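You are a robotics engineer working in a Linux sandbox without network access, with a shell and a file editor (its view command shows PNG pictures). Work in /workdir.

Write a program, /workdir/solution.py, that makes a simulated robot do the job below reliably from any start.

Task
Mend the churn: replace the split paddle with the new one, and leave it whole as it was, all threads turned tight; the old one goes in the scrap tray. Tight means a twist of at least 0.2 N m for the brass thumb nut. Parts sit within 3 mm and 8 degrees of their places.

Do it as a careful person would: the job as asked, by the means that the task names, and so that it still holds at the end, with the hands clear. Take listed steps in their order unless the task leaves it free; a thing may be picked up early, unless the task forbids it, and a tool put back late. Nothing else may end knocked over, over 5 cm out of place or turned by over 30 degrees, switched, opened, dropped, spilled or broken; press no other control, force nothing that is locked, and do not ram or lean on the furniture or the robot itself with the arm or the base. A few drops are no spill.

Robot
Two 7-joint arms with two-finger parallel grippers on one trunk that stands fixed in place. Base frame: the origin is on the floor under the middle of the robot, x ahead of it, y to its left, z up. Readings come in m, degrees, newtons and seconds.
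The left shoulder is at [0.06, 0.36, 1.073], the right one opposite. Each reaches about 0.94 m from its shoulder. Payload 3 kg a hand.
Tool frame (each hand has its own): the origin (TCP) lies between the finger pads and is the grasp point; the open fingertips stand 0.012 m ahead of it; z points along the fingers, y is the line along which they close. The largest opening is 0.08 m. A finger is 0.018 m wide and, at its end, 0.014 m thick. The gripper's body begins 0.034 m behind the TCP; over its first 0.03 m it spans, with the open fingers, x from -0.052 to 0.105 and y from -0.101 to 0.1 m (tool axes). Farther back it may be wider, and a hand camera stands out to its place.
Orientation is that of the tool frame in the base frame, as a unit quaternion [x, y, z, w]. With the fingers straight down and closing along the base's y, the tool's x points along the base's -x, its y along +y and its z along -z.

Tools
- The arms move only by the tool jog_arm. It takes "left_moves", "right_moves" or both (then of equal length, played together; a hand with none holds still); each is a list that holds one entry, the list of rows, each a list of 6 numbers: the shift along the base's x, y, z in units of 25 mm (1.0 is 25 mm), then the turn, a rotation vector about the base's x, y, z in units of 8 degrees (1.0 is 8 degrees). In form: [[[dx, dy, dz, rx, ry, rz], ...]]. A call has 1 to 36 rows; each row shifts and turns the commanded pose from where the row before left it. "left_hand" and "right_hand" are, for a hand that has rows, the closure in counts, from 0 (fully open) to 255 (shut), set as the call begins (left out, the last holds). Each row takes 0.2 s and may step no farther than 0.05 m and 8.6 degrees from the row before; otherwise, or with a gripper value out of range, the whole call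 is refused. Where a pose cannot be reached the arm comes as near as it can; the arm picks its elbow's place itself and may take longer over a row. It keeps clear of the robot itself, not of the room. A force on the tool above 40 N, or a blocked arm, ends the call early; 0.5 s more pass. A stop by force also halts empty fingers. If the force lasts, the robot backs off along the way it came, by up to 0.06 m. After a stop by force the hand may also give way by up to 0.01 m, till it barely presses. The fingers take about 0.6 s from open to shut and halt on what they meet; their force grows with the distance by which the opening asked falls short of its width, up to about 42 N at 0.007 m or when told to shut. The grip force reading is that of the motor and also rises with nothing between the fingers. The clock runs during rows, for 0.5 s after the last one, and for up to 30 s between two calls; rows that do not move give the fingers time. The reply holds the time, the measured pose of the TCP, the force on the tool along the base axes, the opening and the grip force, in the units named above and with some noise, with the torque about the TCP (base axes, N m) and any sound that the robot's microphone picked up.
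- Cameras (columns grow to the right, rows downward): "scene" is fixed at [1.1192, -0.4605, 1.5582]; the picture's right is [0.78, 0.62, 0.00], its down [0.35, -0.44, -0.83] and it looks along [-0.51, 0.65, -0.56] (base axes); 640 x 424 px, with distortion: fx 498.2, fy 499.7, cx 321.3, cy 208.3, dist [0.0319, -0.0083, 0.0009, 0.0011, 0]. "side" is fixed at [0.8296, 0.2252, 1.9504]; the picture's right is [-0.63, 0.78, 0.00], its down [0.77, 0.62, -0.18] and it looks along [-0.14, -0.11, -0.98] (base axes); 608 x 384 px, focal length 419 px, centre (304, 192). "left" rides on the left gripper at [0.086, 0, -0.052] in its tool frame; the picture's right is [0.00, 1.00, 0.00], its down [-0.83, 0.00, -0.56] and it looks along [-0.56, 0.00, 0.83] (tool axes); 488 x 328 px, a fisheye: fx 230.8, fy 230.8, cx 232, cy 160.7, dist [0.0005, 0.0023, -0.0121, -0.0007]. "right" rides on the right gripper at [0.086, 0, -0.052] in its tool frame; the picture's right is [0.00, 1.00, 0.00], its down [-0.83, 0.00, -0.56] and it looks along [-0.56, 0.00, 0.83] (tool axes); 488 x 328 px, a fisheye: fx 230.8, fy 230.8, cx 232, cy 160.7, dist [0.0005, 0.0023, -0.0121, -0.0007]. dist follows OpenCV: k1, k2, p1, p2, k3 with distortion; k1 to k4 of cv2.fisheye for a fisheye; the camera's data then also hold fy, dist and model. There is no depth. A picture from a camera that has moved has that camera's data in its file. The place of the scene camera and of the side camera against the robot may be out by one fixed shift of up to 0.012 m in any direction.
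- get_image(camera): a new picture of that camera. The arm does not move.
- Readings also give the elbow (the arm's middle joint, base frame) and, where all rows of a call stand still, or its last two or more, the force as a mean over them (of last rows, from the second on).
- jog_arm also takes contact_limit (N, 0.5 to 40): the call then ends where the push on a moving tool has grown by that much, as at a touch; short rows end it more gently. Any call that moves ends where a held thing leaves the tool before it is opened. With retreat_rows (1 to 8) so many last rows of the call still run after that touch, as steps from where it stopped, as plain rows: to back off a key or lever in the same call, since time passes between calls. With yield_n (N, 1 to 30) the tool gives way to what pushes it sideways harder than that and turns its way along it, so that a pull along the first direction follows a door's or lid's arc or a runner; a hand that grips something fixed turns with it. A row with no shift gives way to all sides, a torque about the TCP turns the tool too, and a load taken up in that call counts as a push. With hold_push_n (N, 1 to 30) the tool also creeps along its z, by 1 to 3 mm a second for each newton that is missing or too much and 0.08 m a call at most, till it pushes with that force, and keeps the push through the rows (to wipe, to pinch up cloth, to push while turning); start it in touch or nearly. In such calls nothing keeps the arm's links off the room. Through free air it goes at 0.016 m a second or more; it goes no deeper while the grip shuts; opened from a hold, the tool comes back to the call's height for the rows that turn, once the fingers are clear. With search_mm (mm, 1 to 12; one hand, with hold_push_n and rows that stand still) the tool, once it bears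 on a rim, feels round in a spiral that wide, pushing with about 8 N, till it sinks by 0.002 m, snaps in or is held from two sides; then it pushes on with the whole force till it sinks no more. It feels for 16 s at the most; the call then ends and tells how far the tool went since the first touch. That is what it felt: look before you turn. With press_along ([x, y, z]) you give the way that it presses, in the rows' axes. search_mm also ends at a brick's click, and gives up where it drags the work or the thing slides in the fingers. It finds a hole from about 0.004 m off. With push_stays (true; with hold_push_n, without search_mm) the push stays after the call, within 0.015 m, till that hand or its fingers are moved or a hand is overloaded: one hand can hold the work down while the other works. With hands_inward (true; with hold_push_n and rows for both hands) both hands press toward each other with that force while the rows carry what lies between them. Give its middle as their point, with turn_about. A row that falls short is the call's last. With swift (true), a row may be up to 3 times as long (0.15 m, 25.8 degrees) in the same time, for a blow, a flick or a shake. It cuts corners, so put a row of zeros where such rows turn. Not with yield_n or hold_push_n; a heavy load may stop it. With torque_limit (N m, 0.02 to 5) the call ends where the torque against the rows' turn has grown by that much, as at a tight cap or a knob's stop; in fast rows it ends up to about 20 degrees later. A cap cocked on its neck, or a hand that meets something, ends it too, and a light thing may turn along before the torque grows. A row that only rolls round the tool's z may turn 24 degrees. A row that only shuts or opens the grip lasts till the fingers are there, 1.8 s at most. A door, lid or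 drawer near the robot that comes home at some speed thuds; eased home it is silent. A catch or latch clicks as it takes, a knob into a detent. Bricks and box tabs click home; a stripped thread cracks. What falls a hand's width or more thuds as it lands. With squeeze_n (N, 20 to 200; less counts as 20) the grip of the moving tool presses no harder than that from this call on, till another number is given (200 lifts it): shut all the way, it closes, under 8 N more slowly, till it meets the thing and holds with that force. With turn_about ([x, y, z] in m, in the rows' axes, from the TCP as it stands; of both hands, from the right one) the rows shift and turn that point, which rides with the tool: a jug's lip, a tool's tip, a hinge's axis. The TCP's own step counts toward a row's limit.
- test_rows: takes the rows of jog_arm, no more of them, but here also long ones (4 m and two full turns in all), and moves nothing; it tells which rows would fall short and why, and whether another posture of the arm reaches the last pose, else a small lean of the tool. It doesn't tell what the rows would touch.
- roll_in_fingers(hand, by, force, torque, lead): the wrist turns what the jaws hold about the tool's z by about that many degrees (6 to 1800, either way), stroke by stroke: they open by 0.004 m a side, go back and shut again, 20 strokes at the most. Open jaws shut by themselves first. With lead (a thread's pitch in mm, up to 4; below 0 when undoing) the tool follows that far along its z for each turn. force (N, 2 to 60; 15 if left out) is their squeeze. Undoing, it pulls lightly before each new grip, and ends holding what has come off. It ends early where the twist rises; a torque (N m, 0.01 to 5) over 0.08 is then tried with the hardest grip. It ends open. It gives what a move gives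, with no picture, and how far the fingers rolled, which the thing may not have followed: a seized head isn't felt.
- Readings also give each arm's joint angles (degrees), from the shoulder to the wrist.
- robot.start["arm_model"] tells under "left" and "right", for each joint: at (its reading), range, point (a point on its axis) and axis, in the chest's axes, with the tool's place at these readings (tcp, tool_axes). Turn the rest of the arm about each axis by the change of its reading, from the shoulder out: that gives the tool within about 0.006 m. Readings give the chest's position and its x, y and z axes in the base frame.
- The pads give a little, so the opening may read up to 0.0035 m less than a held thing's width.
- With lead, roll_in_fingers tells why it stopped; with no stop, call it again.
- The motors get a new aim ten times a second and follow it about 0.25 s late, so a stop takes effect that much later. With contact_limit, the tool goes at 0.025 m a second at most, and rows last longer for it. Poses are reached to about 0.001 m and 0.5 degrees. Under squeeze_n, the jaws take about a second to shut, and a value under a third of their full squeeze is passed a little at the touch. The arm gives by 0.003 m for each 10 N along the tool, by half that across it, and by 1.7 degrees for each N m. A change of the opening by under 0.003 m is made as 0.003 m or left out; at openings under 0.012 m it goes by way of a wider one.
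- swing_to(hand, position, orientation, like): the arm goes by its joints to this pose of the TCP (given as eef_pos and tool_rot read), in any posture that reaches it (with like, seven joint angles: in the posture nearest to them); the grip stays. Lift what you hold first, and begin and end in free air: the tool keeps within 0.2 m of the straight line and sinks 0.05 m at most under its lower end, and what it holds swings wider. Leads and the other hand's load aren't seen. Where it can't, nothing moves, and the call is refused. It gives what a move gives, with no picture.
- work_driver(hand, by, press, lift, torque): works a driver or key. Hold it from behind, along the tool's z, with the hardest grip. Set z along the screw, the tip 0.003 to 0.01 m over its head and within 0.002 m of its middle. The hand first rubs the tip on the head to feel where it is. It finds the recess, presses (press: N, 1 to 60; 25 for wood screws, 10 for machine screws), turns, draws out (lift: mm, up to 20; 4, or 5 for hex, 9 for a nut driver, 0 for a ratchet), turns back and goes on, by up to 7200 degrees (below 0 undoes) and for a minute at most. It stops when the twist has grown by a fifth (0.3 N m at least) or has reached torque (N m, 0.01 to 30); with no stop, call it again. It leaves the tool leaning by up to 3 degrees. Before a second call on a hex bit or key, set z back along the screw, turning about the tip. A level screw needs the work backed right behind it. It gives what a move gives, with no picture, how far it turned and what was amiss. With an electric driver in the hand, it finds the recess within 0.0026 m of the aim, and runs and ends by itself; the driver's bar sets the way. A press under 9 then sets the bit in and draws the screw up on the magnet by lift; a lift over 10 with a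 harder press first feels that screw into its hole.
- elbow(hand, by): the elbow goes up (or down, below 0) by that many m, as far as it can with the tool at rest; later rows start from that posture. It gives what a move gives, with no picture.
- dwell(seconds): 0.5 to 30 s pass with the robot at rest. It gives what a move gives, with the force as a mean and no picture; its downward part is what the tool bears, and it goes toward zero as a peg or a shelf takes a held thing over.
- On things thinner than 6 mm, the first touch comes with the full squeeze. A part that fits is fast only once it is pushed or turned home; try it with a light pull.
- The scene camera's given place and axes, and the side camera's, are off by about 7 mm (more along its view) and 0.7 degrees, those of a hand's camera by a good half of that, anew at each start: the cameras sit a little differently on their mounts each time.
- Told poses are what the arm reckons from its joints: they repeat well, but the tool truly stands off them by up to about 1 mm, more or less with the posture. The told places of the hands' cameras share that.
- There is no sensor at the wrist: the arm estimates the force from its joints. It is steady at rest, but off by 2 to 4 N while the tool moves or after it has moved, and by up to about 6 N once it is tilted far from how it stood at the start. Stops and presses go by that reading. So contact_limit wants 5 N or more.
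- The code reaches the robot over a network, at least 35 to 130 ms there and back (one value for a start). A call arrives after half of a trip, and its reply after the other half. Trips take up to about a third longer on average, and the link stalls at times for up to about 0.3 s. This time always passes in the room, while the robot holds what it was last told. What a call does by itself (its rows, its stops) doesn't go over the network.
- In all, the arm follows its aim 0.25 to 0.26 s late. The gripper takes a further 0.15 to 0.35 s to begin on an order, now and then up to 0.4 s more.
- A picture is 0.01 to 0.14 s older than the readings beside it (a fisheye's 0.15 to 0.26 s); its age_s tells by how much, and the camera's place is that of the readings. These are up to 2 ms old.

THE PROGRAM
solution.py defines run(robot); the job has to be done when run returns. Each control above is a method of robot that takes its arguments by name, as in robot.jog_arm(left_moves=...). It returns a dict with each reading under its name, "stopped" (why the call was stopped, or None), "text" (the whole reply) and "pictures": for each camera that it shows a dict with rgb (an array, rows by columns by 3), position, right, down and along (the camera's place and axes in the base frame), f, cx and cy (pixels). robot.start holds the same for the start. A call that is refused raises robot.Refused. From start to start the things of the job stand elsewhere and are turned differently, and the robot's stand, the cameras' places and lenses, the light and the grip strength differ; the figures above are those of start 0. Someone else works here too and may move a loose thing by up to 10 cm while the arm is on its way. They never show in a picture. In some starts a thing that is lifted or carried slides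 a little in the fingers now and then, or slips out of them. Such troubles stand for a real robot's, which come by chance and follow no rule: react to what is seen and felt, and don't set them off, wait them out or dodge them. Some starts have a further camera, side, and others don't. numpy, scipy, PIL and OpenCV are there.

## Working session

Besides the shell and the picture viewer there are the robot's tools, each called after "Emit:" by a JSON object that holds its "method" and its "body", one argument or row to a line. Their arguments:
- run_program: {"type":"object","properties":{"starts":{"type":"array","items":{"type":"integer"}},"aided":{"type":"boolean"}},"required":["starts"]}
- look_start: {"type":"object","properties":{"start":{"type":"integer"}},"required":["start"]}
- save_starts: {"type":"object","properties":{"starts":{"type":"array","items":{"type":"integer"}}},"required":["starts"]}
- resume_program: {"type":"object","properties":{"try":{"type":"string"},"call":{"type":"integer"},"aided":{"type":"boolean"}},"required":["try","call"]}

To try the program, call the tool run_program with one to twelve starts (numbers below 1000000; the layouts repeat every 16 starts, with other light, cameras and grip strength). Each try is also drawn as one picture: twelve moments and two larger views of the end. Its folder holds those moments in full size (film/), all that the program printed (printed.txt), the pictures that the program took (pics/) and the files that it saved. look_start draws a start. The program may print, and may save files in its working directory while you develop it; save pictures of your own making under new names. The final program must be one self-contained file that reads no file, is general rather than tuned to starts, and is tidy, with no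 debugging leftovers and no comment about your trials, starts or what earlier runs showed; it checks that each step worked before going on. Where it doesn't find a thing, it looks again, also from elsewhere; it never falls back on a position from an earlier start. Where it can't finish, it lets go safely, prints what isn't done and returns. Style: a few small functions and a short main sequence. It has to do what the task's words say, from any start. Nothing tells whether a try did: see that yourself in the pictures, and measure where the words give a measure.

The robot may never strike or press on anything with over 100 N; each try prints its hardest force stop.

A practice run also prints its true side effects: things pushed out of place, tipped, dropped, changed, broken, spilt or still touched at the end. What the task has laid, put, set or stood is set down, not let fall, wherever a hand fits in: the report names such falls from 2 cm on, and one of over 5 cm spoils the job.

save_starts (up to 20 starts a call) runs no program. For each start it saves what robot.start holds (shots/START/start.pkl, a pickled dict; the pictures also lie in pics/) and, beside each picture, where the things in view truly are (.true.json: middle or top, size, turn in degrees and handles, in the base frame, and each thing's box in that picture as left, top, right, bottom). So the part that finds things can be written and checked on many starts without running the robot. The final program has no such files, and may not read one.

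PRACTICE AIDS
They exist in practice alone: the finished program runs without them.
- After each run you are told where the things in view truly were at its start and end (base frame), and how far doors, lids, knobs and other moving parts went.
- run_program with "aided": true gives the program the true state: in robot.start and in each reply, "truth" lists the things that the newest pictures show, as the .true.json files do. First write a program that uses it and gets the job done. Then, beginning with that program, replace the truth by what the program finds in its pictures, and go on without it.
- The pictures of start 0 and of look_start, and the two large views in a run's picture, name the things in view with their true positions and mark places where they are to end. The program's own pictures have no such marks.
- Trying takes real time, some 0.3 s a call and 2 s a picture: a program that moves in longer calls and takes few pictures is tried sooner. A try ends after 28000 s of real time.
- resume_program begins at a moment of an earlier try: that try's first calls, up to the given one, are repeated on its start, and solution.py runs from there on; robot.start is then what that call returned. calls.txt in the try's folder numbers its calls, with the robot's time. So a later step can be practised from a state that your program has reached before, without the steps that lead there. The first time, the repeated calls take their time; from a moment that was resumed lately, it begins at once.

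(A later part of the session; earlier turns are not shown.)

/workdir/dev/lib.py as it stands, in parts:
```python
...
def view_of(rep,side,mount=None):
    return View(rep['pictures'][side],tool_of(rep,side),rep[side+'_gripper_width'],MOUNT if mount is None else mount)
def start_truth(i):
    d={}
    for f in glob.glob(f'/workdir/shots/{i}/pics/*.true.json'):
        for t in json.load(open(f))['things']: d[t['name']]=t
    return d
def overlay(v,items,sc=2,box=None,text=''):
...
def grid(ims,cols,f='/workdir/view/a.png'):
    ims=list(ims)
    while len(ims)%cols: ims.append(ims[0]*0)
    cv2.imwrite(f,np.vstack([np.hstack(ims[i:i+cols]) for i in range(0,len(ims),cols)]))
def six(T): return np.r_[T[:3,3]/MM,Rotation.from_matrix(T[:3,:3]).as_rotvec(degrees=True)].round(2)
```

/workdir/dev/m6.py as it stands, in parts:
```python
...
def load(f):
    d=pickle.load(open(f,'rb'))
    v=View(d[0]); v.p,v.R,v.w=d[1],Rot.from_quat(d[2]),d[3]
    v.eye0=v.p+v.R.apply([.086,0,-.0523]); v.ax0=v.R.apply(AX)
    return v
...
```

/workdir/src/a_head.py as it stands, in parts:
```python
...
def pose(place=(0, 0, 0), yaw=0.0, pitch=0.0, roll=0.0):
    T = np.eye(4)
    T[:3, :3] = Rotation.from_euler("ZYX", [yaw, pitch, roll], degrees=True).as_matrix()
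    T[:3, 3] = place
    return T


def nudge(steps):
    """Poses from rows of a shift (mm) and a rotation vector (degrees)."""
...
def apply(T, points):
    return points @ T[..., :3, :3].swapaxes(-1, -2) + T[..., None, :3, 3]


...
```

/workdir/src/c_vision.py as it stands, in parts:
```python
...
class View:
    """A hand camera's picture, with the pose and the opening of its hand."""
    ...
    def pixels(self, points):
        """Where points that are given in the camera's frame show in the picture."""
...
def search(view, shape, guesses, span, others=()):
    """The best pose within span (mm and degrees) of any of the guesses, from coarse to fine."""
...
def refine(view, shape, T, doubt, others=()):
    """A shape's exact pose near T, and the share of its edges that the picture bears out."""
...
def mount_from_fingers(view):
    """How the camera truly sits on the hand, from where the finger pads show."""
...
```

```bash
cd /workdir; cat dev/base.py; cat dev/e6.py; cat dev/sheet.py
```

```text
import numpy as np, cv2, pickle, json
from scipy.spatial.transform import Rotation as Rot
np.set_printoptions(precision=4, suppress=True, linewidth=160)
def down(yaw=0.0, lean=0.0):
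    """tool down; camera side toward -x at yaw 0; lean>0 points the fingers away from the camera side"""
    return Rot.from_euler('z', yaw, degrees=True)*Rot.from_euler('y', 180-lean, degrees=True)
class Arm:
    def __init__(s, robot, side):
        s.r, s.side = robot, side
        s.take(robot.start); s.sync()
    def sync(s): s.cp,s.cR=s.p.copy(),s.R
    def take(s, rep):
        s.rep=rep
        s.p=np.array(rep[s.side+'_eef_pos']); s.R=Rot.from_quat(rep[s.side+'_tool_rot'])
        s.f=np.array(rep[s.side+'_force']); s.t=np.array(rep[s.side+'_ft_torque']); s.w=rep[s.side+'_gripper_width']
        s.q=rep[s.side+'_joint angles']
        return rep
    def show(s, tag=''):
        print(tag, 't',s.rep['time'], s.p, 'rv',(s.R*down().inv()).as_rotvec(degrees=True).round(1), 'F',s.f,'T',s.t,'w',s.w,'gf',s.rep[s.side+'_gripper_force'],'stop',(s.rep['stopped'] or '')[:70])
    def jog(s, rows, hand=None, **kw):
        a={s.side+'_moves':[np.asarray(rows,float).tolist()]}
        if hand is not None: a[s.side+'_hand']=int(hand)
        for r in np.asarray(rows,float):
            s.cp=s.cp+r[:3]*0.025; s.cR=Rot.from_rotvec(r[3:]*8,degrees=True)*s.cR
        rep=s.take(s.r.jog_arm(**a, **kw))
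        if rep['stopped'] or np.linalg.norm(s.cp-s.p)>0.006 or 'hold_push_n' in kw: s.sync()
        return rep
    def go(s, p=None, R=None, step=0.03, hand=None, rest=0, **kw):
        p=s.cp if p is None else np.array(p); R=s.cR if R is None else R
        d=p-s.cp; rv=(R*s.cR.inv()).as_rotvec(degrees=True)
        n=int(max(1,np.ceil(np.linalg.norm(d)/step),np.ceil(np.linalg.norm(rv)/8)))
        rows=[np.r_[d/n/0.025, rv/n/8]]*n+[np.zeros(6)]*rest
        for i in range(0,len(rows),36):
            rep=s.jog(rows[i:i+36],hand,**kw)
            if rep['stopped']: break
        return rep
    def fine(s,p,R,n=3):
        p=np.array(p)
        s.go(p+s.bias(),R,rest=1)
        for i in range(n):
            e=p-s.p; r=R*s.R.inv()
            if np.linalg.norm(e)<0.0004 and r.magnitude()<0.006: break
            s.go(s.cp+0.7*e,Rot.from_rotvec(0.7*r.as_rotvec())*s.cR,rest=1)
    def bias(s):
        b=s.cp-s.p
        return b*0
    def pic(s,name=None,cam=None):
        rep=s.r.get_image(camera=cam or s.side)
        p=rep['pictures'][cam or s.side]; s.take(rep)
        if name: pickle.dump(dict(pic=p,p=s.p,q=s.R.as_quat(),w=s.w,truth=rep.get('truth')),open(name+'.pkl','wb'))
        return p
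def truth(rep,name):
    for x in rep['truth']:
        if x['name']==name: return x
def extra(rep):
    print('   |',' | '.join(l for l in rep['text'].split('\n') if not l.startswith(('right_','chest','left_','time','left joints','right joints'))))
def tr(robot,*names,cam='left'):
    rep=robot.get_image(camera=cam)
    for n in names:
        t=truth(rep,n); print('   ',n,t and (t['centre'],t['yaw'],t['tilt']))
def run(robot):
    L=Arm(robot,'left')
    c=np.array([0.73,0.05,1.0353])
    def allow(): return L.rep.get("left joints allow a turn about the tool's z of")
    L.go(c+[0,0,0.03],down(0)); print(allow(),L.q)
    L.go(c+[0,0,0.02],down(120)); print(allow(),L.q)
    tr(robot,'brass thumb nut')
    for dx,dy in [(0,0),(1.5,0),(0,3),(0,0)]:
        p=c+[dx/1e3,dy/1e3,0.002]
        L.fine(p,down(120)); e=(L.p-p)[:2]*1e3
        L.go(L.cp+[0,0,-0.012],step=0.001,contact_limit=6); L.show(f'touch {dx} {dy} {e}')
        if (dx,dy)==(0,3):
            rep=L.jog([[0]*6]*2,hold_push_n=6,search_mm=4); L.show('search'); extra(rep)
        L.go(L.p+[0,0,0.008],step=0.003,contact_limit=8); L.show('up')
    L.fine(c+[0,0,0.002],down(120))
    L.go(L.cp+[0,0,-0.012],step=0.001,contact_limit=6); L.show('touch')
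    for i in range(4):
        rep=L.jog([[0,0,0,0,0,-1.5]]*5,hold_push_n=5); L.show('turn'); extra(rep)
        tr(robot,'brass thumb nut')
    print(allow(),L.q)
    z=L.p[2]
    L.go(L.p+[0,0,0.005],step=0.001,contact_limit=8); L.show('pull')
    L.go([L.p[0],L.p[1],z]); L.show('back')
    for i in range(12):
        L.jog([[0]*6],hand=130); L.show('open')
        z=L.cp[2]
        d=120-(L.cR*down().inv()).as_rotvec(degrees=True)[2]; n=int(np.ceil(d/23))
        L.jog([[0,0,0,0,0,d/n/8]]*n); L.fine([0.73,0.05,z],down(120),n=1); L.show('back')
        L.jog([[0]*6],hand=255,squeeze_n=30); L.show('shut')
        rep=L.jog([[0,0,-1.25*20/360/25,0,0,-2.5]]*12,torque_limit=0.15); L.show('turn'); extra(rep)
        tr(robot,'brass thumb nut')
        if rep['stopped']: break
    rep=L.jog([[0,0,0,0,0,-0.25]]*20,torque_limit=0.35,squeeze_n=200,hand=255); L.show('tight'); extra(rep)
    tr(robot,'brass thumb nut')
    L.jog([[0]*6],hand=100); L.show('open')
    L.go(L.p+[0,0,0.05])
    tr(robot,'brass thumb nut')
import sys,cv2,numpy as np
# sheet.py out cols scale x0 y0 x1 y1 files...
out,cols,sc=sys.argv[1],int(sys.argv[2]),float(sys.argv[3]); x0,y0,x1,y1=map(int,sys.argv[4:8])
ims=[]
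for f in sys.argv[8:]:
    im=cv2.imread(f)[y0:y1,x0:x1]
    im=cv2.resize(im,None,fx=sc,fy=sc,interpolation=cv2.INTER_CUBIC if sc>1 else cv2.INTER_AREA)
    cv2.putText(im,f.split('/')[-1][:-4],(4,16),0,0.5,(0,255,0),1); ims.append(im)
H=max(i.shape[0] for i in ims);W=max(i.shape[1] for i in ims)
ims=[cv2.copyMakeBorder(i,0,H-i.shape[0],0,W-i.shape[1],0) for i in ims]
while len(ims)%cols: ims.append(np.zeros_like(ims[0]))
cv2.imwrite(out,np.vstack([np.hstack(ims[i:i+cols]) for i in range(0,len(ims),cols)]))
```

View /workdir/start0/pics/000_scene.png

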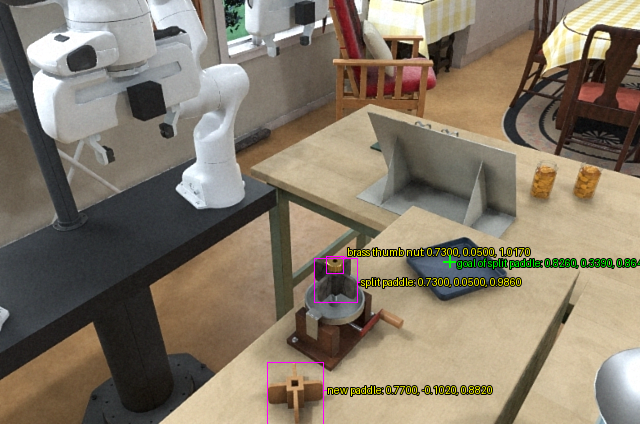

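View /workdir/start0/pics/000_left.png

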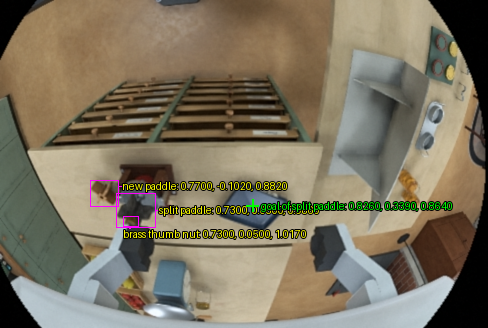

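```bash
cd /workdir; cat > dev/lay.py <<'E'
exec(open('dev/lib.py').read())
for i in range(16):
    tr=start_truth(i); s=pickle.load(open(f'shots/{i}/start.pkl','rb'))
    c=np.array(tr['split paddle']['centre']); n=tr['new paddle']; t=tr['scrap tray']
    tc=t.get('centre') or t['top']
    print(i,'churn',c[:2],'new',np.array(n['centre'][:2]),n['yaw'],'rel',np.array(n['centre'][:2])-c[:2],'tray',np.array(tc[:2]),t['yaw'], 'L',np.array(s['left_eef_pos']),'R',np.array(s['right_eef_pos']), list(s['pictures']))
print(start_truth(0).keys())
for k,v in start_truth(0).items(): print(k,v)
s=pickle.load(open(f'shots/0/start.pkl','rb'))
print(s.keys()); print(json.dumps(s['arm_model'])[:3000])
E
python3 dev/lay.py
```

```text
0 churn [0.73 0.05] new [ 0.77  -0.102] -137.0 rel [ 0.04  -0.152] tray [0.826 0.339] -118.0 L [0.4392 0.2804 1.2782] R [ 0.5588 -0.1507  1.2689] ['scene', 'right', 'left', 'side']
1 churn [0.73 0.15] new [0.755 0.025] -69.0 rel [ 0.025 -0.125] tray [0.784 0.35 ] -79.0 L [0.5317 0.3322 1.2217] R [ 0.4825 -0.0505  1.2752] ['scene', 'right', 'left', 'side']
2 churn [0.68 0.05] new [ 0.733 -0.116] -20.0 rel [ 0.053 -0.166] tray [0.814 0.224] -108.0 L [0.478 0.287 1.258] R [ 0.4696 -0.1224  1.2419] ['scene', 'right', 'left', 'side']
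3 churn [0.68 0.15] new [0.813 0.051] 109.0 rel [ 0.133 -0.099] tray [0.761 0.354] -58.0 L [0.4887 0.3416 1.2985] R [ 0.4691 -0.1238  1.2062] ['scene', 'right', 'left', 'side']
4 churn [0.68 0.05] new [ 0.802 -0.18 ] 114.0 rel [ 0.122 -0.23 ] tray [0.697 0.249] -93.0 L [0.4503 0.1804 1.306 ] R [ 0.4687 -0.1244  1.2174] ['scene', 'right', 'left', 'side']
5 churn [0.68 0.05] new [ 0.67  -0.081] 50.0 rel [-0.01  -0.131] tray [0.761 0.342] -101.0 L [0.6119 0.2726 1.2581] R [ 0.499  -0.1502  1.2356] ['scene', 'right', 'left', 'side']
6 churn [0.68 0.15] new [ 0.747 -0.127] -144.0 rel [ 0.067 -0.277] tray [0.753 0.389] -99.0 L [0.4362 0.2996 1.262 ] R [ 0.5644 -0.1436  1.3071] ['scene', 'right', 'left', 'side']
7 churn [0.68 0.1 ] new [ 0.762 -0.095] 129.0 rel [ 0.082 -0.195] tray [0.788 0.341] -51.0 L [0.4642 0.2257 1.2613] R [ 0.4959 -0.1698  1.2893] ['scene', 'right', 'left', 'side']
8 churn [0.63 0.2 ] new [0.775 0.135] -154.0 rel [ 0.145 -0.065] tray [0.65  0.384] -80.0 L [0.4518 0.4475 1.2255] R [ 0.4788 -0.079   1.2548] ['scene', 'right', 'left', 'side']
9 churn [0.68 0.05] new [ 0.851 -0.03 ] -10.0 rel [ 0.171 -0.08 ] tray [0.746 0.23 ] -96.0 L [0.6132 0.2588 1.2743] R [ 0.4717 -0.1118  1.2876] ['scene', 'right', 'left', 'side']
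10 churn [0.68 0.1 ] new [ 0.711 -0.148] -116.0 rel [ 0.031 -0.248] tray [0.822 0.3  ] -72.0 L [0.4926 0.3533 1.237 ] R [ 0.5017 -0.128   1.2882] ['scene', 'right', 'left', 'side']
11 churn [0.68 0.1 ] new [ 0.821 -0.094] 18.0 rel [ 0.141 -0.194] tray [0.726 0.371] -96.0 L [0.5627 0.2922 1.2895] R [ 0.4667 -0.1317  1.2488] ['scene', 'right', 'left', 'side']
12 churn [0.63 0.2 ] new [0.65  0.087] 140.0 rel [ 0.02  -0.113] tray [0.743 0.461] -67.0 L [0.4869 0.4138 1.2054] R [ 0.4787 -0.0785  1.2382] ['scene', 'right', 'left', 'side']
13 churn [0.68 0.05] new [ 0.755 -0.086] 110.0 rel [ 0.075 -0.136] tray [0.7   0.244] -74.0 L [0.5852 0.2556 1.3056] R [ 0.5032 -0.1294  1.2873] ['scene', 'right', 'left', 'side']
14 churn [0.68 0.05] new [ 0.657 -0.218] -62.0 rel [-0.023 -0.268] tray [0.794 0.23 ] -85.0 L [0.521  0.2962 1.2774] R [ 0.493  -0.167   1.3017] ['scene', 'right', 'left', 'side']
15 churn [0.68 0.05] new [ 0.735 -0.247] -126.0 rel [ 0.055 -0.297] tray [0.689 0.312] -91.0 L [0.5331 0.3045 1.2023] R [ 0.5975 -0.2482  1.2534] ['scene', 'right', 'left', 'side']
dict_keys(['new paddle', 'brass thumb nut', 'split paddle', 'scrap tray'])
new paddle {'name': 'new paddle', 'centre': [0.77, -0.102, 0.882], 'size': [0.086, 0.086, 0.044], 'yaw': -137.0, 'tilt': 0, 'foot_top_z': [0.86, 0.904], 'box': [90, 180, 118, 206]}
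brass thumb nut {'name': 'brass thumb nut', 'centre': [0.73, 0.05, 1.017], 'size': [0.028, 0.028, 0.018], 'yaw': -90.0, 'tilt': 0, 'foot_top_z': [1.008, 1.026], 'box': [123, 216, 138, 226]}
split paddle {'name': 'split paddle', 'centre': [0.73, 0.05, 0.986], 'size': [0.086, 0.086, 0.044], 'yaw': -90.0, 'tilt': 0, 'foot_top_z': [0.964, 1.008], 'box': [116, 193, 155, 227]}
scrap tray {'name': 'scrap tray', 'top': [0.826, 0.339, 0.864], 'size': [0.148, 0.128], 'yaw': -118.0}
dict_keys(['stopped', 'text', 'time', 'left_eef_pos', 'left_tool_rot', 'left_force', 'left_ft_torque', 'left_gripper_width', 'left_gripper_force', 'left_joint angles', 'left_elbow', 'right_eef_pos', 'right_tool_rot', 'right_force', 'right_ft_torque', 'right_gripper_width', 'right_gripper_force', 'right_joint angles', 'right_elbow', 'chest position', 'chest axes', 'pictures', 'arm_model'])
{"left": {"at": [3.69, -29.3, 5.84, 117.06, 2.87, 92.04, 8.81], "range": [[-164.0, 164.0], [-99.0, 99.0], [-164.0, 164.0], [6.0, 174.0], [-164.0, 164.0], [-33.0, 179.0], [-209.0, 119.0]], "point": [[0.06, 0.36, 0.0], [0.06, 0.36, 0.0], [-0.0943, 0.37, 0.2756], [-0.0234, 0.357, 0.3157], [0.3521, 0.2941, 0.4122], [0.3521, 0.2941, 0.4122], [0.4391, 0.2804, 0.3053]], "axis": [[0.0, 0.0, -1.0], [0.0644, 0.9979, 0.0], [0.4883, -0.0315, -0.8721], [0.1526, 0.987, 0.0498], [-0.9873, 0.1545, -0.0368], [0.1546, 0.988, -0.0002], [-0.0011, 0.0004, 1.0]], "slides": [false, false, false, false, false, false, false], "tcp": [0.4392, 0.2804, 0.2053], "tool_axes": [[-1.0, 0.0015, -0.0011], [0.0015, 1.0, -0.0003], [0.0011, -0.0004, -1.0]]}, "right": {"at": [17.92, -2.39, 4.73, 92.19, 0.13, 90.19, 22.67], "range": [[-164.0, 164.0], [-99.0, 99.0], [-164.0, 164.0], [6.0, 174.0], [-164.0, 164.0], [-33.0, 179.0], [-209.0, 119.0]], "point": [[0.06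, -0.36, 0.0], [0.06, -0.36, 0.0], [0.0475, -0.364, 0.3157], [0.1235, -0.3323, 0.3192], [0.4776, -0.1843, 0.4029], [0.4776, -0.1843, 0.4029], [0.5588, -0.1505, 0.2959]], "axis": [[0.0, 0.0, 1.0], [-0.3077, 0.9515, 0.0], [-0.0396, -0.0128, 0.9991], [-0.385, 0.9229, -0.0034], [0.9229, 0.385, 0.0033], [-0.385, 0.9229, -0.0011], [0.0004, -0.0011, -1.0]], "slides": [false, false, false, false, false, false, false], "tcp": [0.5589, -0.1506, 0.1959], "tool_axes": [[-1.0, 0.0005, -0.0004], [0.0005, 1.0, -0.0011], [0.0004, -0.0011, -1.0]]}}
```

```bash
cd /workdir; cat > dev/t2.py <<'E'
exec(open('dev/lib.py').read())
def load(f,mount=None):
    d=pickle.load(open(f,'rb')); T=np.eye(4); T[:3,:3]=Rotation.from_quat(d['q']).as_matrix(); T[:3,3]=d['p']
    return View(d['pic'],T,d['w'],MOUNT if mount is None else mount),{t['name']:t for t in d['truth'] or []}
if __name__=='__main__':
    s=pickle.load(open('shots/0/start.pkl','rb'))
    m,sup=mount_from_fingers(view_of(s,'left')); print(six(inv(MOUNT)@m),sup)
    ims=[]
    for f in 'runs/005_start0/nut_table runs/005_start0/pre runs/005_start0/grip runs/005_start0/lifted runs/005_start0/lifted2 runs/004_start0/b0 runs/004_start0/b1 runs/004_start0/b2 runs/004_start0/b3'.split():
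        v,tr=load(f+'.pkl',m); print(f,six(v.tool@inv(DOWN)),{k:(t.get('centre'),t['yaw'],t.get('tilt')) for k,t in tr.items()})
        ims.append(overlay(v,[],sc=1.5,box=(70,20,400,328),text=f[-12:]))
    grid(ims,3)
E
python3 dev/t2.py
```

```text
[ 0.13 -0.94 -6.04  0.    0.01  0.02] 0.9864864864864865Traceback (most recent call last):
  File "/workdir/dev/t2.py", line 10, in <module>
    v,tr=load(f+'.pkl',m); print(f,six(v.tool@inv(DOWN)),{k:(t.get('centre'),t['yaw'],t.get('tilt')) for k,t in tr.items()})
         ~~~~^^^^^^^^^^^^
  File "/workdir/dev/t2.py", line 3, in load
    d=pickle.load(open(f,'rb')); T=np.eye(4); T[:3,:3]=Rotation.from_quat(d['q']).as_matrix(); T[:3,3]=d['p']
                                                                          ~^^^^^
TypeError: tuple indices must be integers or slices, not str
```

View /workdir/view/a.png

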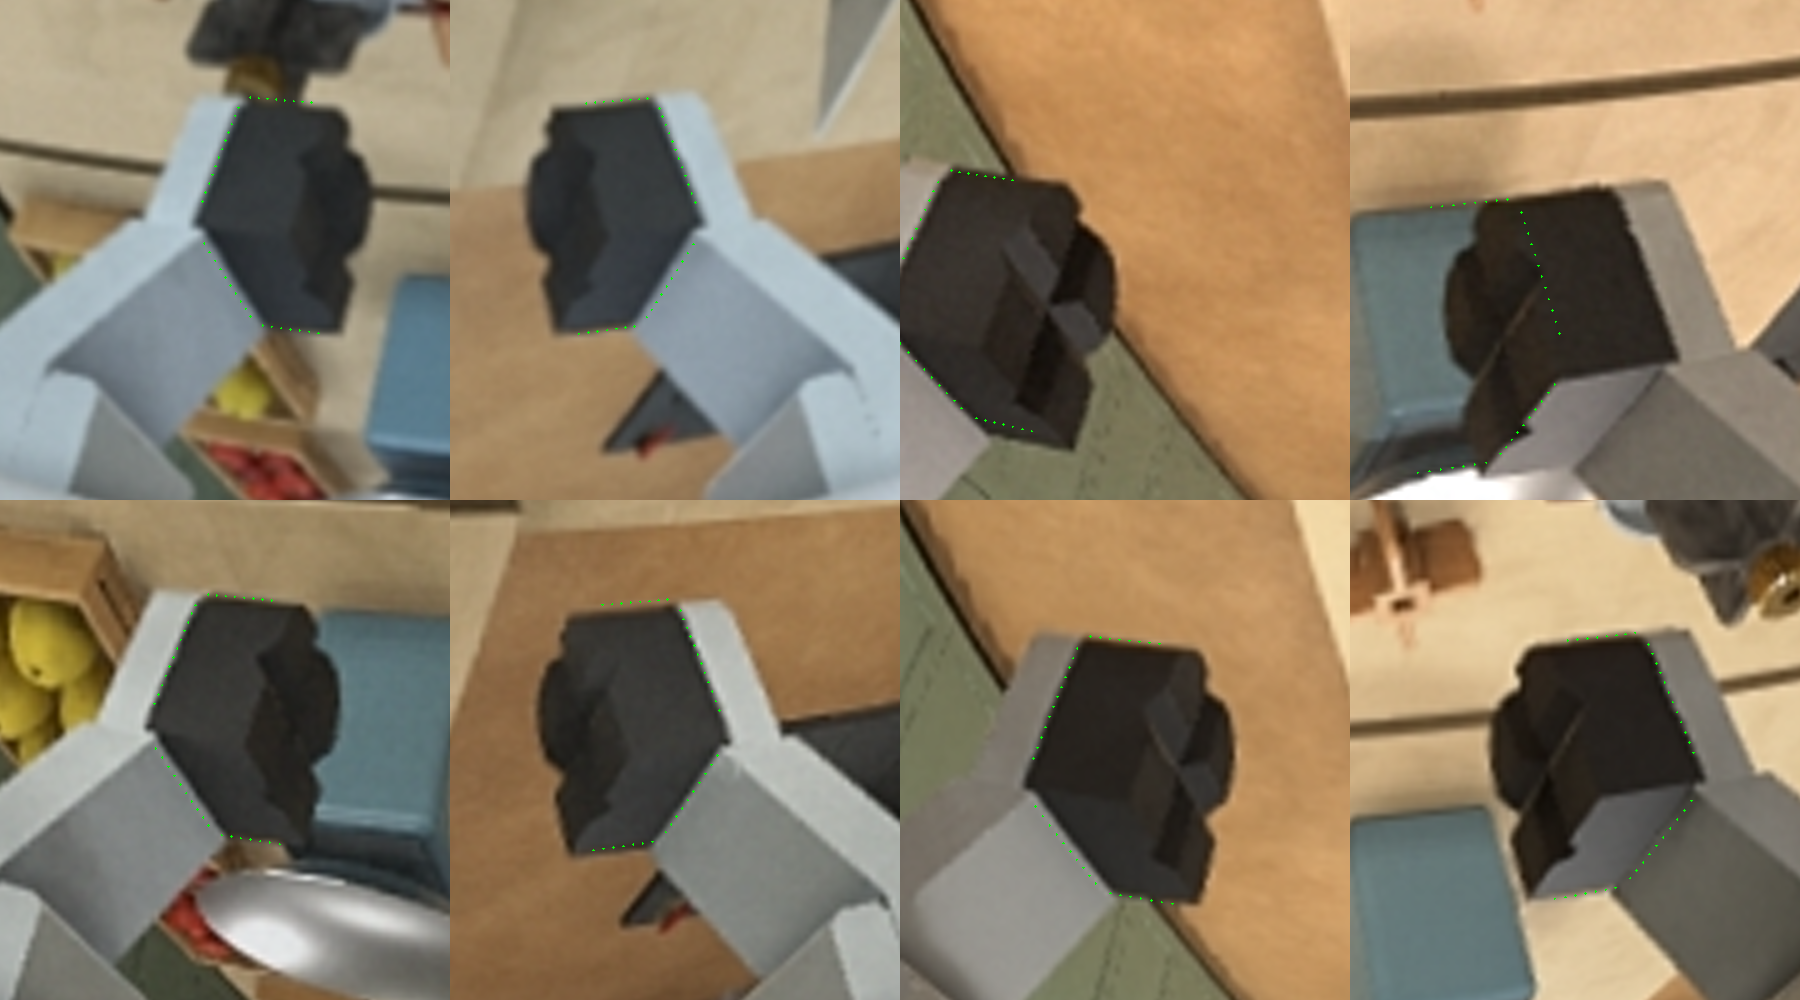

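```bash
cd /workdir; cat > dev/t2.py <<'E'
exec(open('dev/lib.py').read())
def load(f,mount=None):
    d=pickle.load(open(f,'rb'))
    if isinstance(d,dict): d=(d['pic'],d['p'],d['q'],d['w'])
    T=np.eye(4); T[:3,:3]=Rotation.from_quat(d[2]).as_matrix(); T[:3,3]=d[1]
    return View(d[0],T,d[3],MOUNT if mount is None else mount)
s=pickle.load(open('shots/0/start.pkl','rb'))
m,sup=mount_from_fingers(view_of(s,'left')); print(six(inv(MOUNT)@m),sup)
if __name__=='__main__':
    ims=[]
    for f in 'runs/005_start0/nut_table runs/005_start0/pre runs/005_start0/grip runs/005_start0/lifted runs/005_start0/lifted2 runs/004_start0/b0 runs/004_start0/b1 runs/004_start0/b2 runs/004_start0/b3'.split():
        v=load(f+'.pkl',m); print(f,six(v.tool@inv(DOWN)))
        ims.append(overlay(v,[],sc=1.5,box=(70,20,400,328),text=f[-12:]))
    grid(ims,3)
E
python3 dev/t2.py
```

```text
[ 0.13 -0.94 -6.04  0.    0.01  0.02] 0.9864864864864865
runs/005_start0/nut_table [704.4  186.4  944.8    0.34   0.23   0.69]
runs/005_start0/pre [701.1   50.   995.9    0.     0.23  -0.23]
runs/005_start0/grip [701.1   49.9  996.     0.     0.23  -0.23]
runs/005_start0/lifted [ 700.8    50.6  1064.7     0.      0.23   -0.23]
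runs/005_start0/lifted2 [ 701.     50.6  1095.5     0.      0.23   -0.23]
runs/004_start0/b0 [ 729.8    49.6  1035.3    -0.62    0.25   80.83]
runs/004_start0/b1 [ 729.8    49.4  1065.4    -0.62    0.25   80.83]
runs/004_start0/b2 [ 729.6    50.   1084.7    -0.11    0.11    0.34]
runs/004_start0/b3 [ 700.9    49.6  1067.5     0.46  -30.02   -0.35]
```

View /workdir/view/a.png

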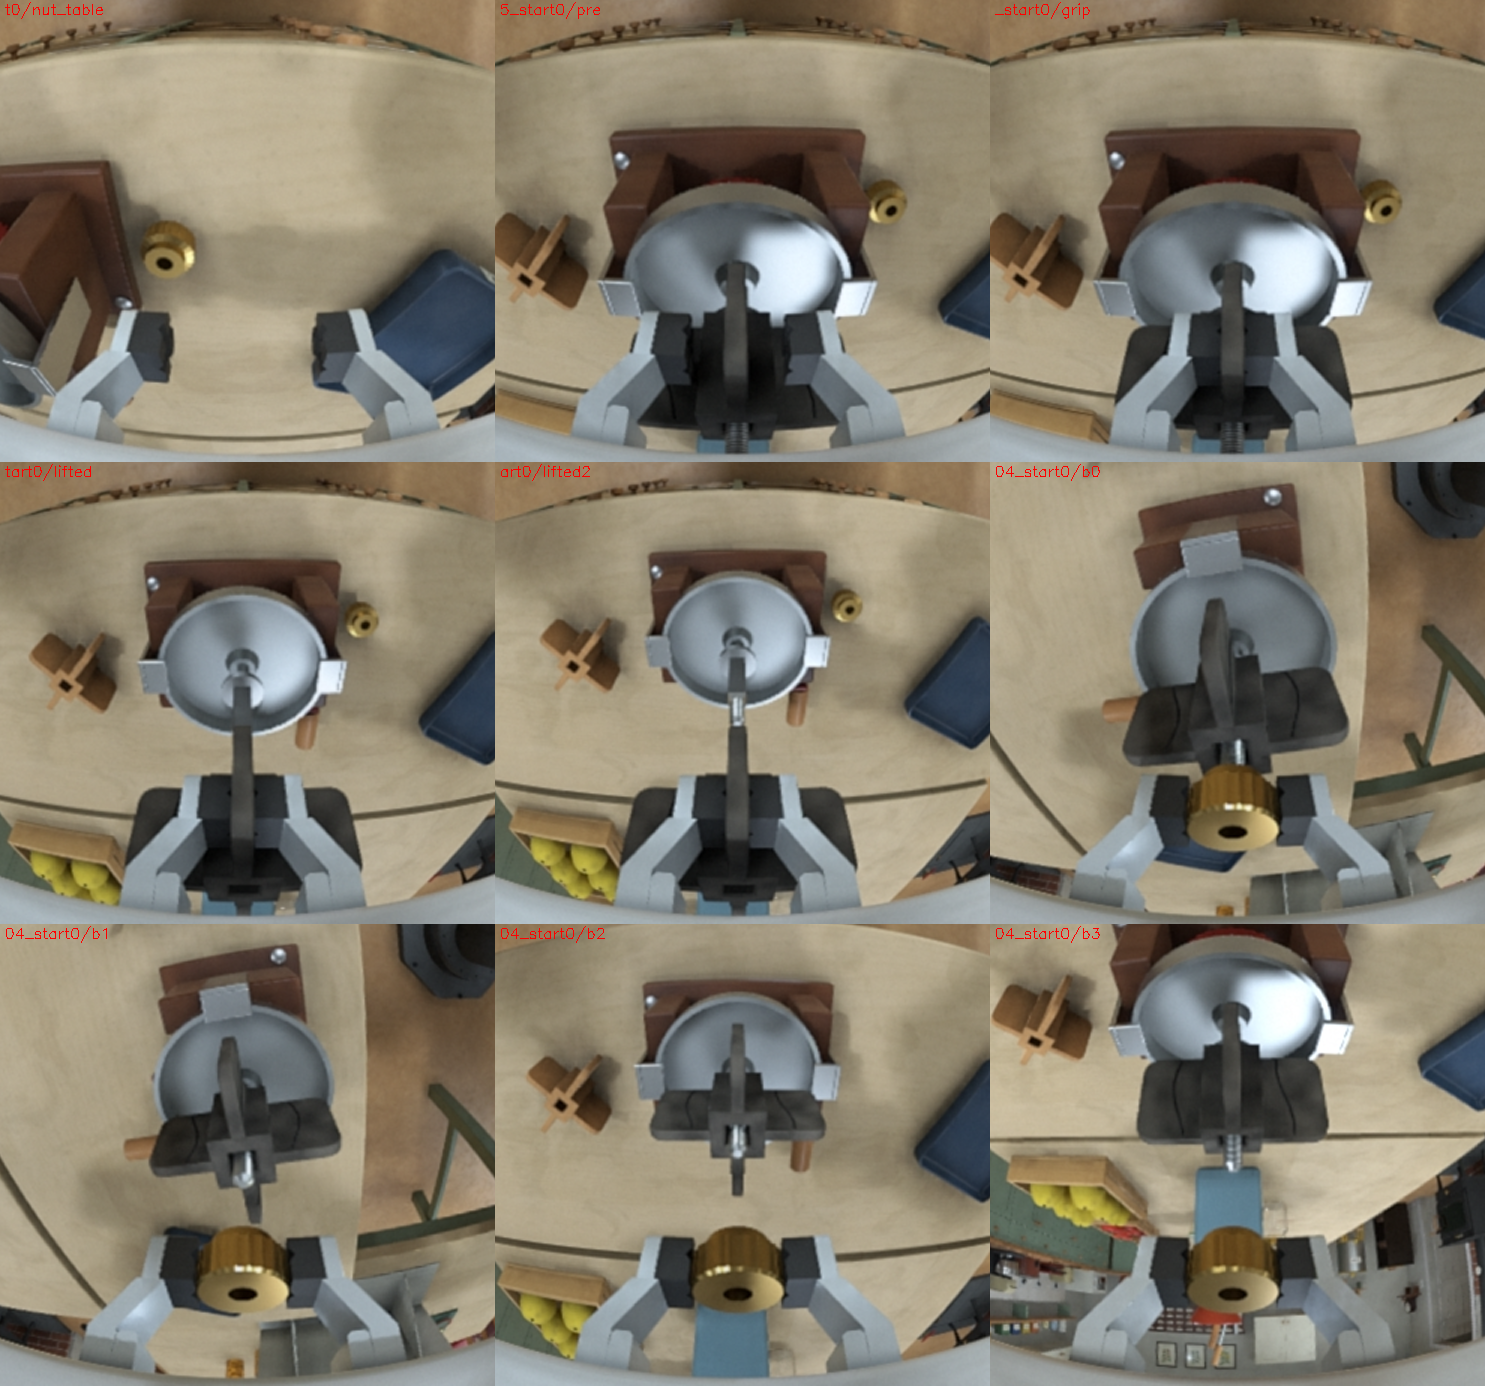

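```bash
cd /workdir; cat > dev/t3.py <<'E'
__name__='x'
exec(open('dev/t2.py').read())
ims=[]; rng=np.random.default_rng(1)
for f,shape,exp in [('runs/005_start0/lifted',PADDLE,(0.029,0,-0.032)),('runs/005_start0/lifted2',PADDLE,(0.029,0,-0.032)),('runs/005_start0/grip',PADDLE,(0.029,0,-0.032)),('runs/004_start0/b0',NUT,(0,0,-0.015)),('runs/004_start0/b1',NUT,(0,0,-0.015)),('runs/004_start0/b2',NUT,(0,0,-0.015))]:
    v=load(f+'.pkl',m); E=v.tool@inv(DOWN)@pose(exp)
    for k in range(4):
        G=E@nudge(rng.uniform(-1,1,6)*(6,0,6,0,10,0)*(k>0)); t=time.time()
        R=search(v,shape,[G@nudge((0,0,0,0,a,0)) for a in(-12,0,12)],(9,.5,9,1,8,1))
        T,sup=refine(v,shape,R,(2,.5,2,1,3,1))
        print(f[-8:],six(inv(E)@T),round(sup,2),round(time.time()-t,2))
    ims.append(overlay(v,[(shape,T)],sc=3,box=(140,150,330,328),text=f[-12:]))
grid(ims,3)
E
python3 dev/t3.py
```

```text
[ 0.13 -0.94 -6.04  0.    0.01  0.02] 0.9864864864864865
0/lifted [ 0.94  0.12  1.32  0.25 -0.36  0.28] 0.86 0.09
0/lifted [-0.39  0.11  2.09  0.21  4.    0.3 ] 0.87 0.04
0/lifted [ 0.79 -0.    1.45  0.08 -0.13  0.22] 0.85 0.05
0/lifted [ 0.74 -0.1   1.48 -0.09  0.05  0.2 ] 0.83 0.04
/lifted2 [ 2.68 -0.    0.2   0.07 -5.44  0.17] 0.87 0.08
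/lifted2 [ 1.57  0.17  0.91  0.3  -2.46  0.27] 0.81 0.04
/lifted2 [ 1.15 -0.04  1.17  0.   -1.63  0.16] 0.83 0.04
/lifted2 [ 1.71 -0.05  0.82 -0.05 -3.06  0.19] 0.81 0.04
rt0/grip [ 0.72  0.1   1.49  0.16 -0.08  0.22] 0.84 0.09
rt0/grip [ 0.93 -0.03  1.33 -0.03 -0.48  0.18] 0.84 0.04
rt0/grip [-2.73  0.06  3.3   0.19 11.68  0.27] 0.71 0.04
rt0/grip [0.71 0.22 1.43 0.41 0.11 0.18] 0.85 0.04
tart0/b0 [ 1.81 -0.18  1.34 -0.31 -1.71 -0.74] 0.68 0.11
tart0/b0 [ 1.67 -0.1   1.42  0.44 -1.41 -1.12] 0.66 0.08
tart0/b0 [-0.79 -0.13  2.74  0.27  2.89  0.72] 0.84 0.07
tart0/b0 [ 1.56 -0.17  1.48 -0.13 -1.55 -0.83] 0.71 0.09
tart0/b1 [ 0.46 -0.28  2.54 -0.45 -2.2  -0.67] 0.64 0.13
tart0/b1 [ 0.88 -0.15  2.03 -0.1  -1.65 -0.97] 0.73 0.07
tart0/b1 [ 1.   -0.1   1.92  0.06 -1.62 -0.49] 0.71 0.07
tart0/b1 [ 0.89 -0.15  1.91  0.02 -1.31 -0.93] 0.68 0.07
tart0/b2 [-0.48 -0.13  2.56  0.02  3.04  0.15] 0.83 0.12
tart0/b2 [-0.6  -0.3   2.63 -0.87  3.11  0.22] 0.81 0.07
tart0/b2 [-0.75 -0.02  2.72  0.3   3.14 -0.13] 0.85 0.07
tart0/b2 [-0.63 -0.18  2.66 -0.44  3.09 -0.26] 0.86 0.08
```

View /workdir/view/a.png

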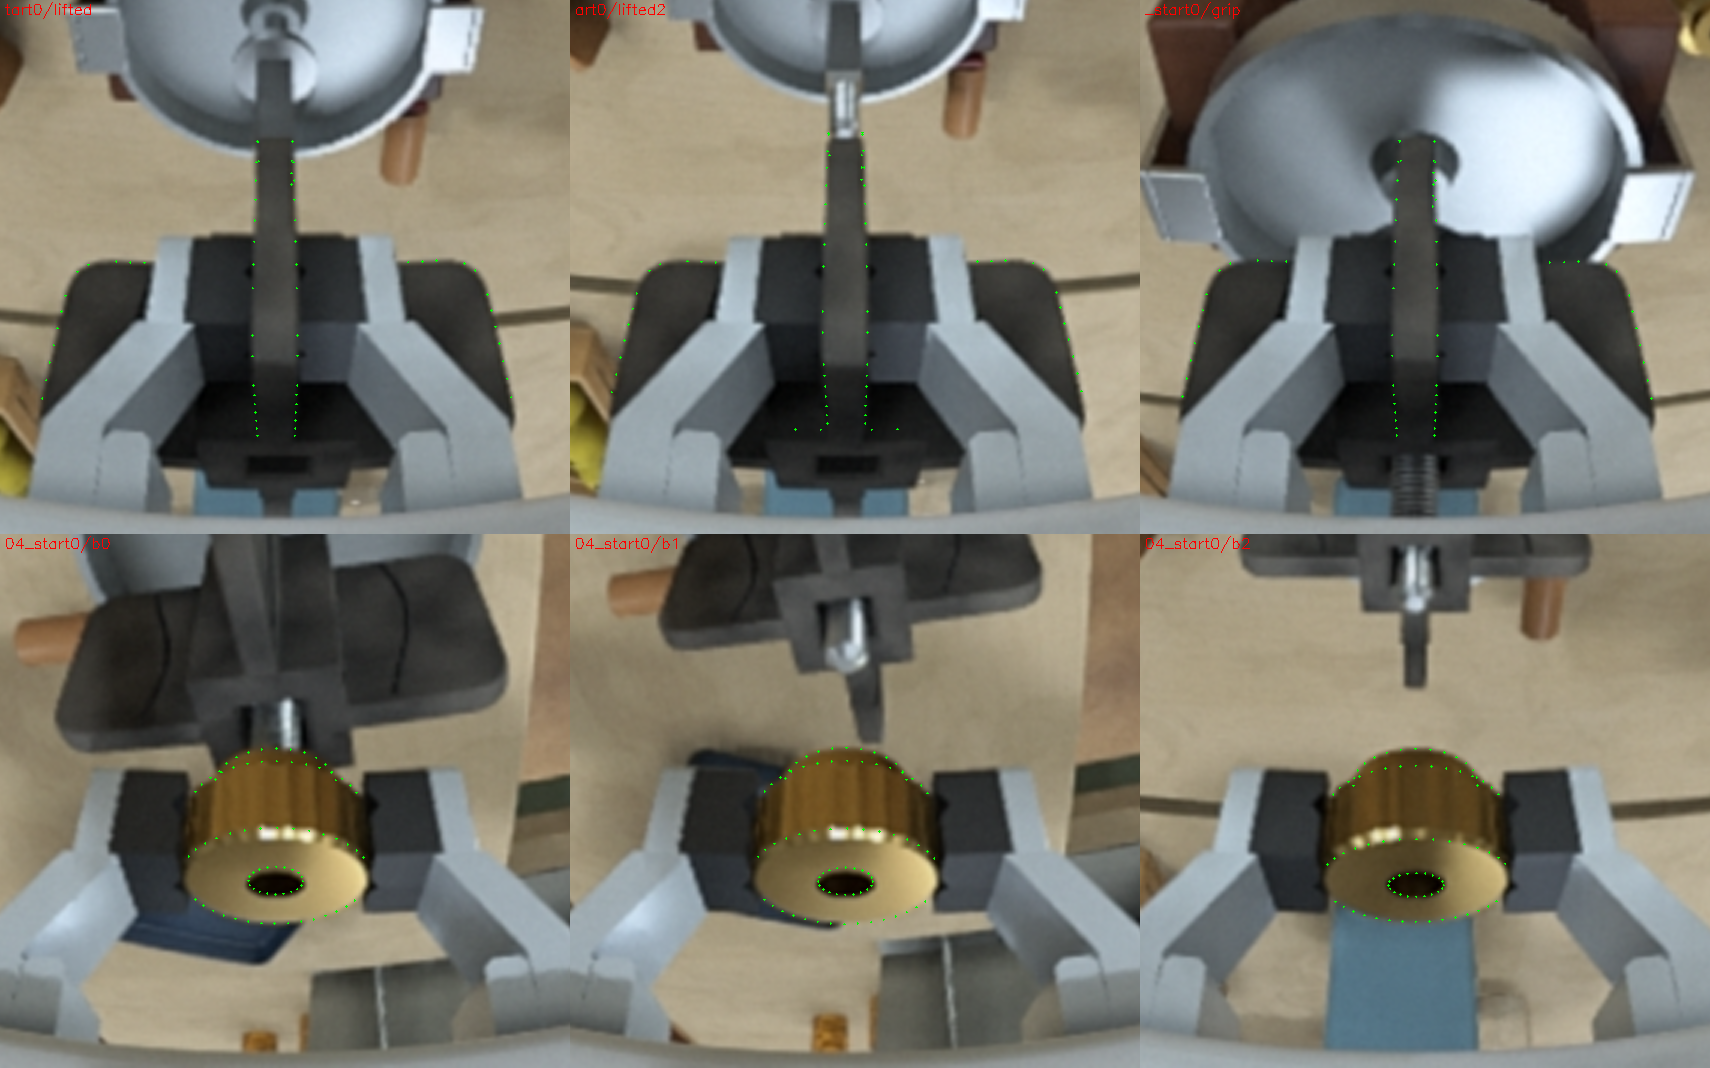

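```bash
cd /workdir; cat > dev/t4.py <<'E'
__name__='x'
exec(open('dev/t2.py').read())
ims=[]
for f,box in [('runs/004_start0/b2',(195,212,275,292)),('runs/004_start0/b3',(195,212,275,292)),('runs/005_start0/nut_table',(142,146,222,226))]:
    ims.append(overlay(load(f+'.pkl',m),[],sc=7,box=box))
for k in range(5):
    v=load(f'runs/002_start0/c{k}.pkl',m); print(six(v.tool@inv(DOWN)))
    u=v.pixels(apply(inv(v.camera),np.array([[.73,.05,1.017]])))[0].astype(int)
    if k<3: ims.append(overlay(v,[],sc=7,box=(u[0]-40,u[1]-40,u[0]+40,u[1]+40)))
grid(ims,3)
E
python3 dev/t4.py
```

```text
[ 0.13 -0.94 -6.04  0.    0.01  0.02] 0.9864864864864865
[ 729.7    50.6  1057.6    -0.11    0.     -0.11]
[ 729.5    49.1  1057.      0.      0.    -44.77]
[ 729.3    50.6  1057.3    -0.      0.12   44.92]
[ 709.6    49.5  1077.3     0.23  -30.02    0.  ]
[ 680.7    49.9  1056.8     0.12  -44.92   -0.12]
```

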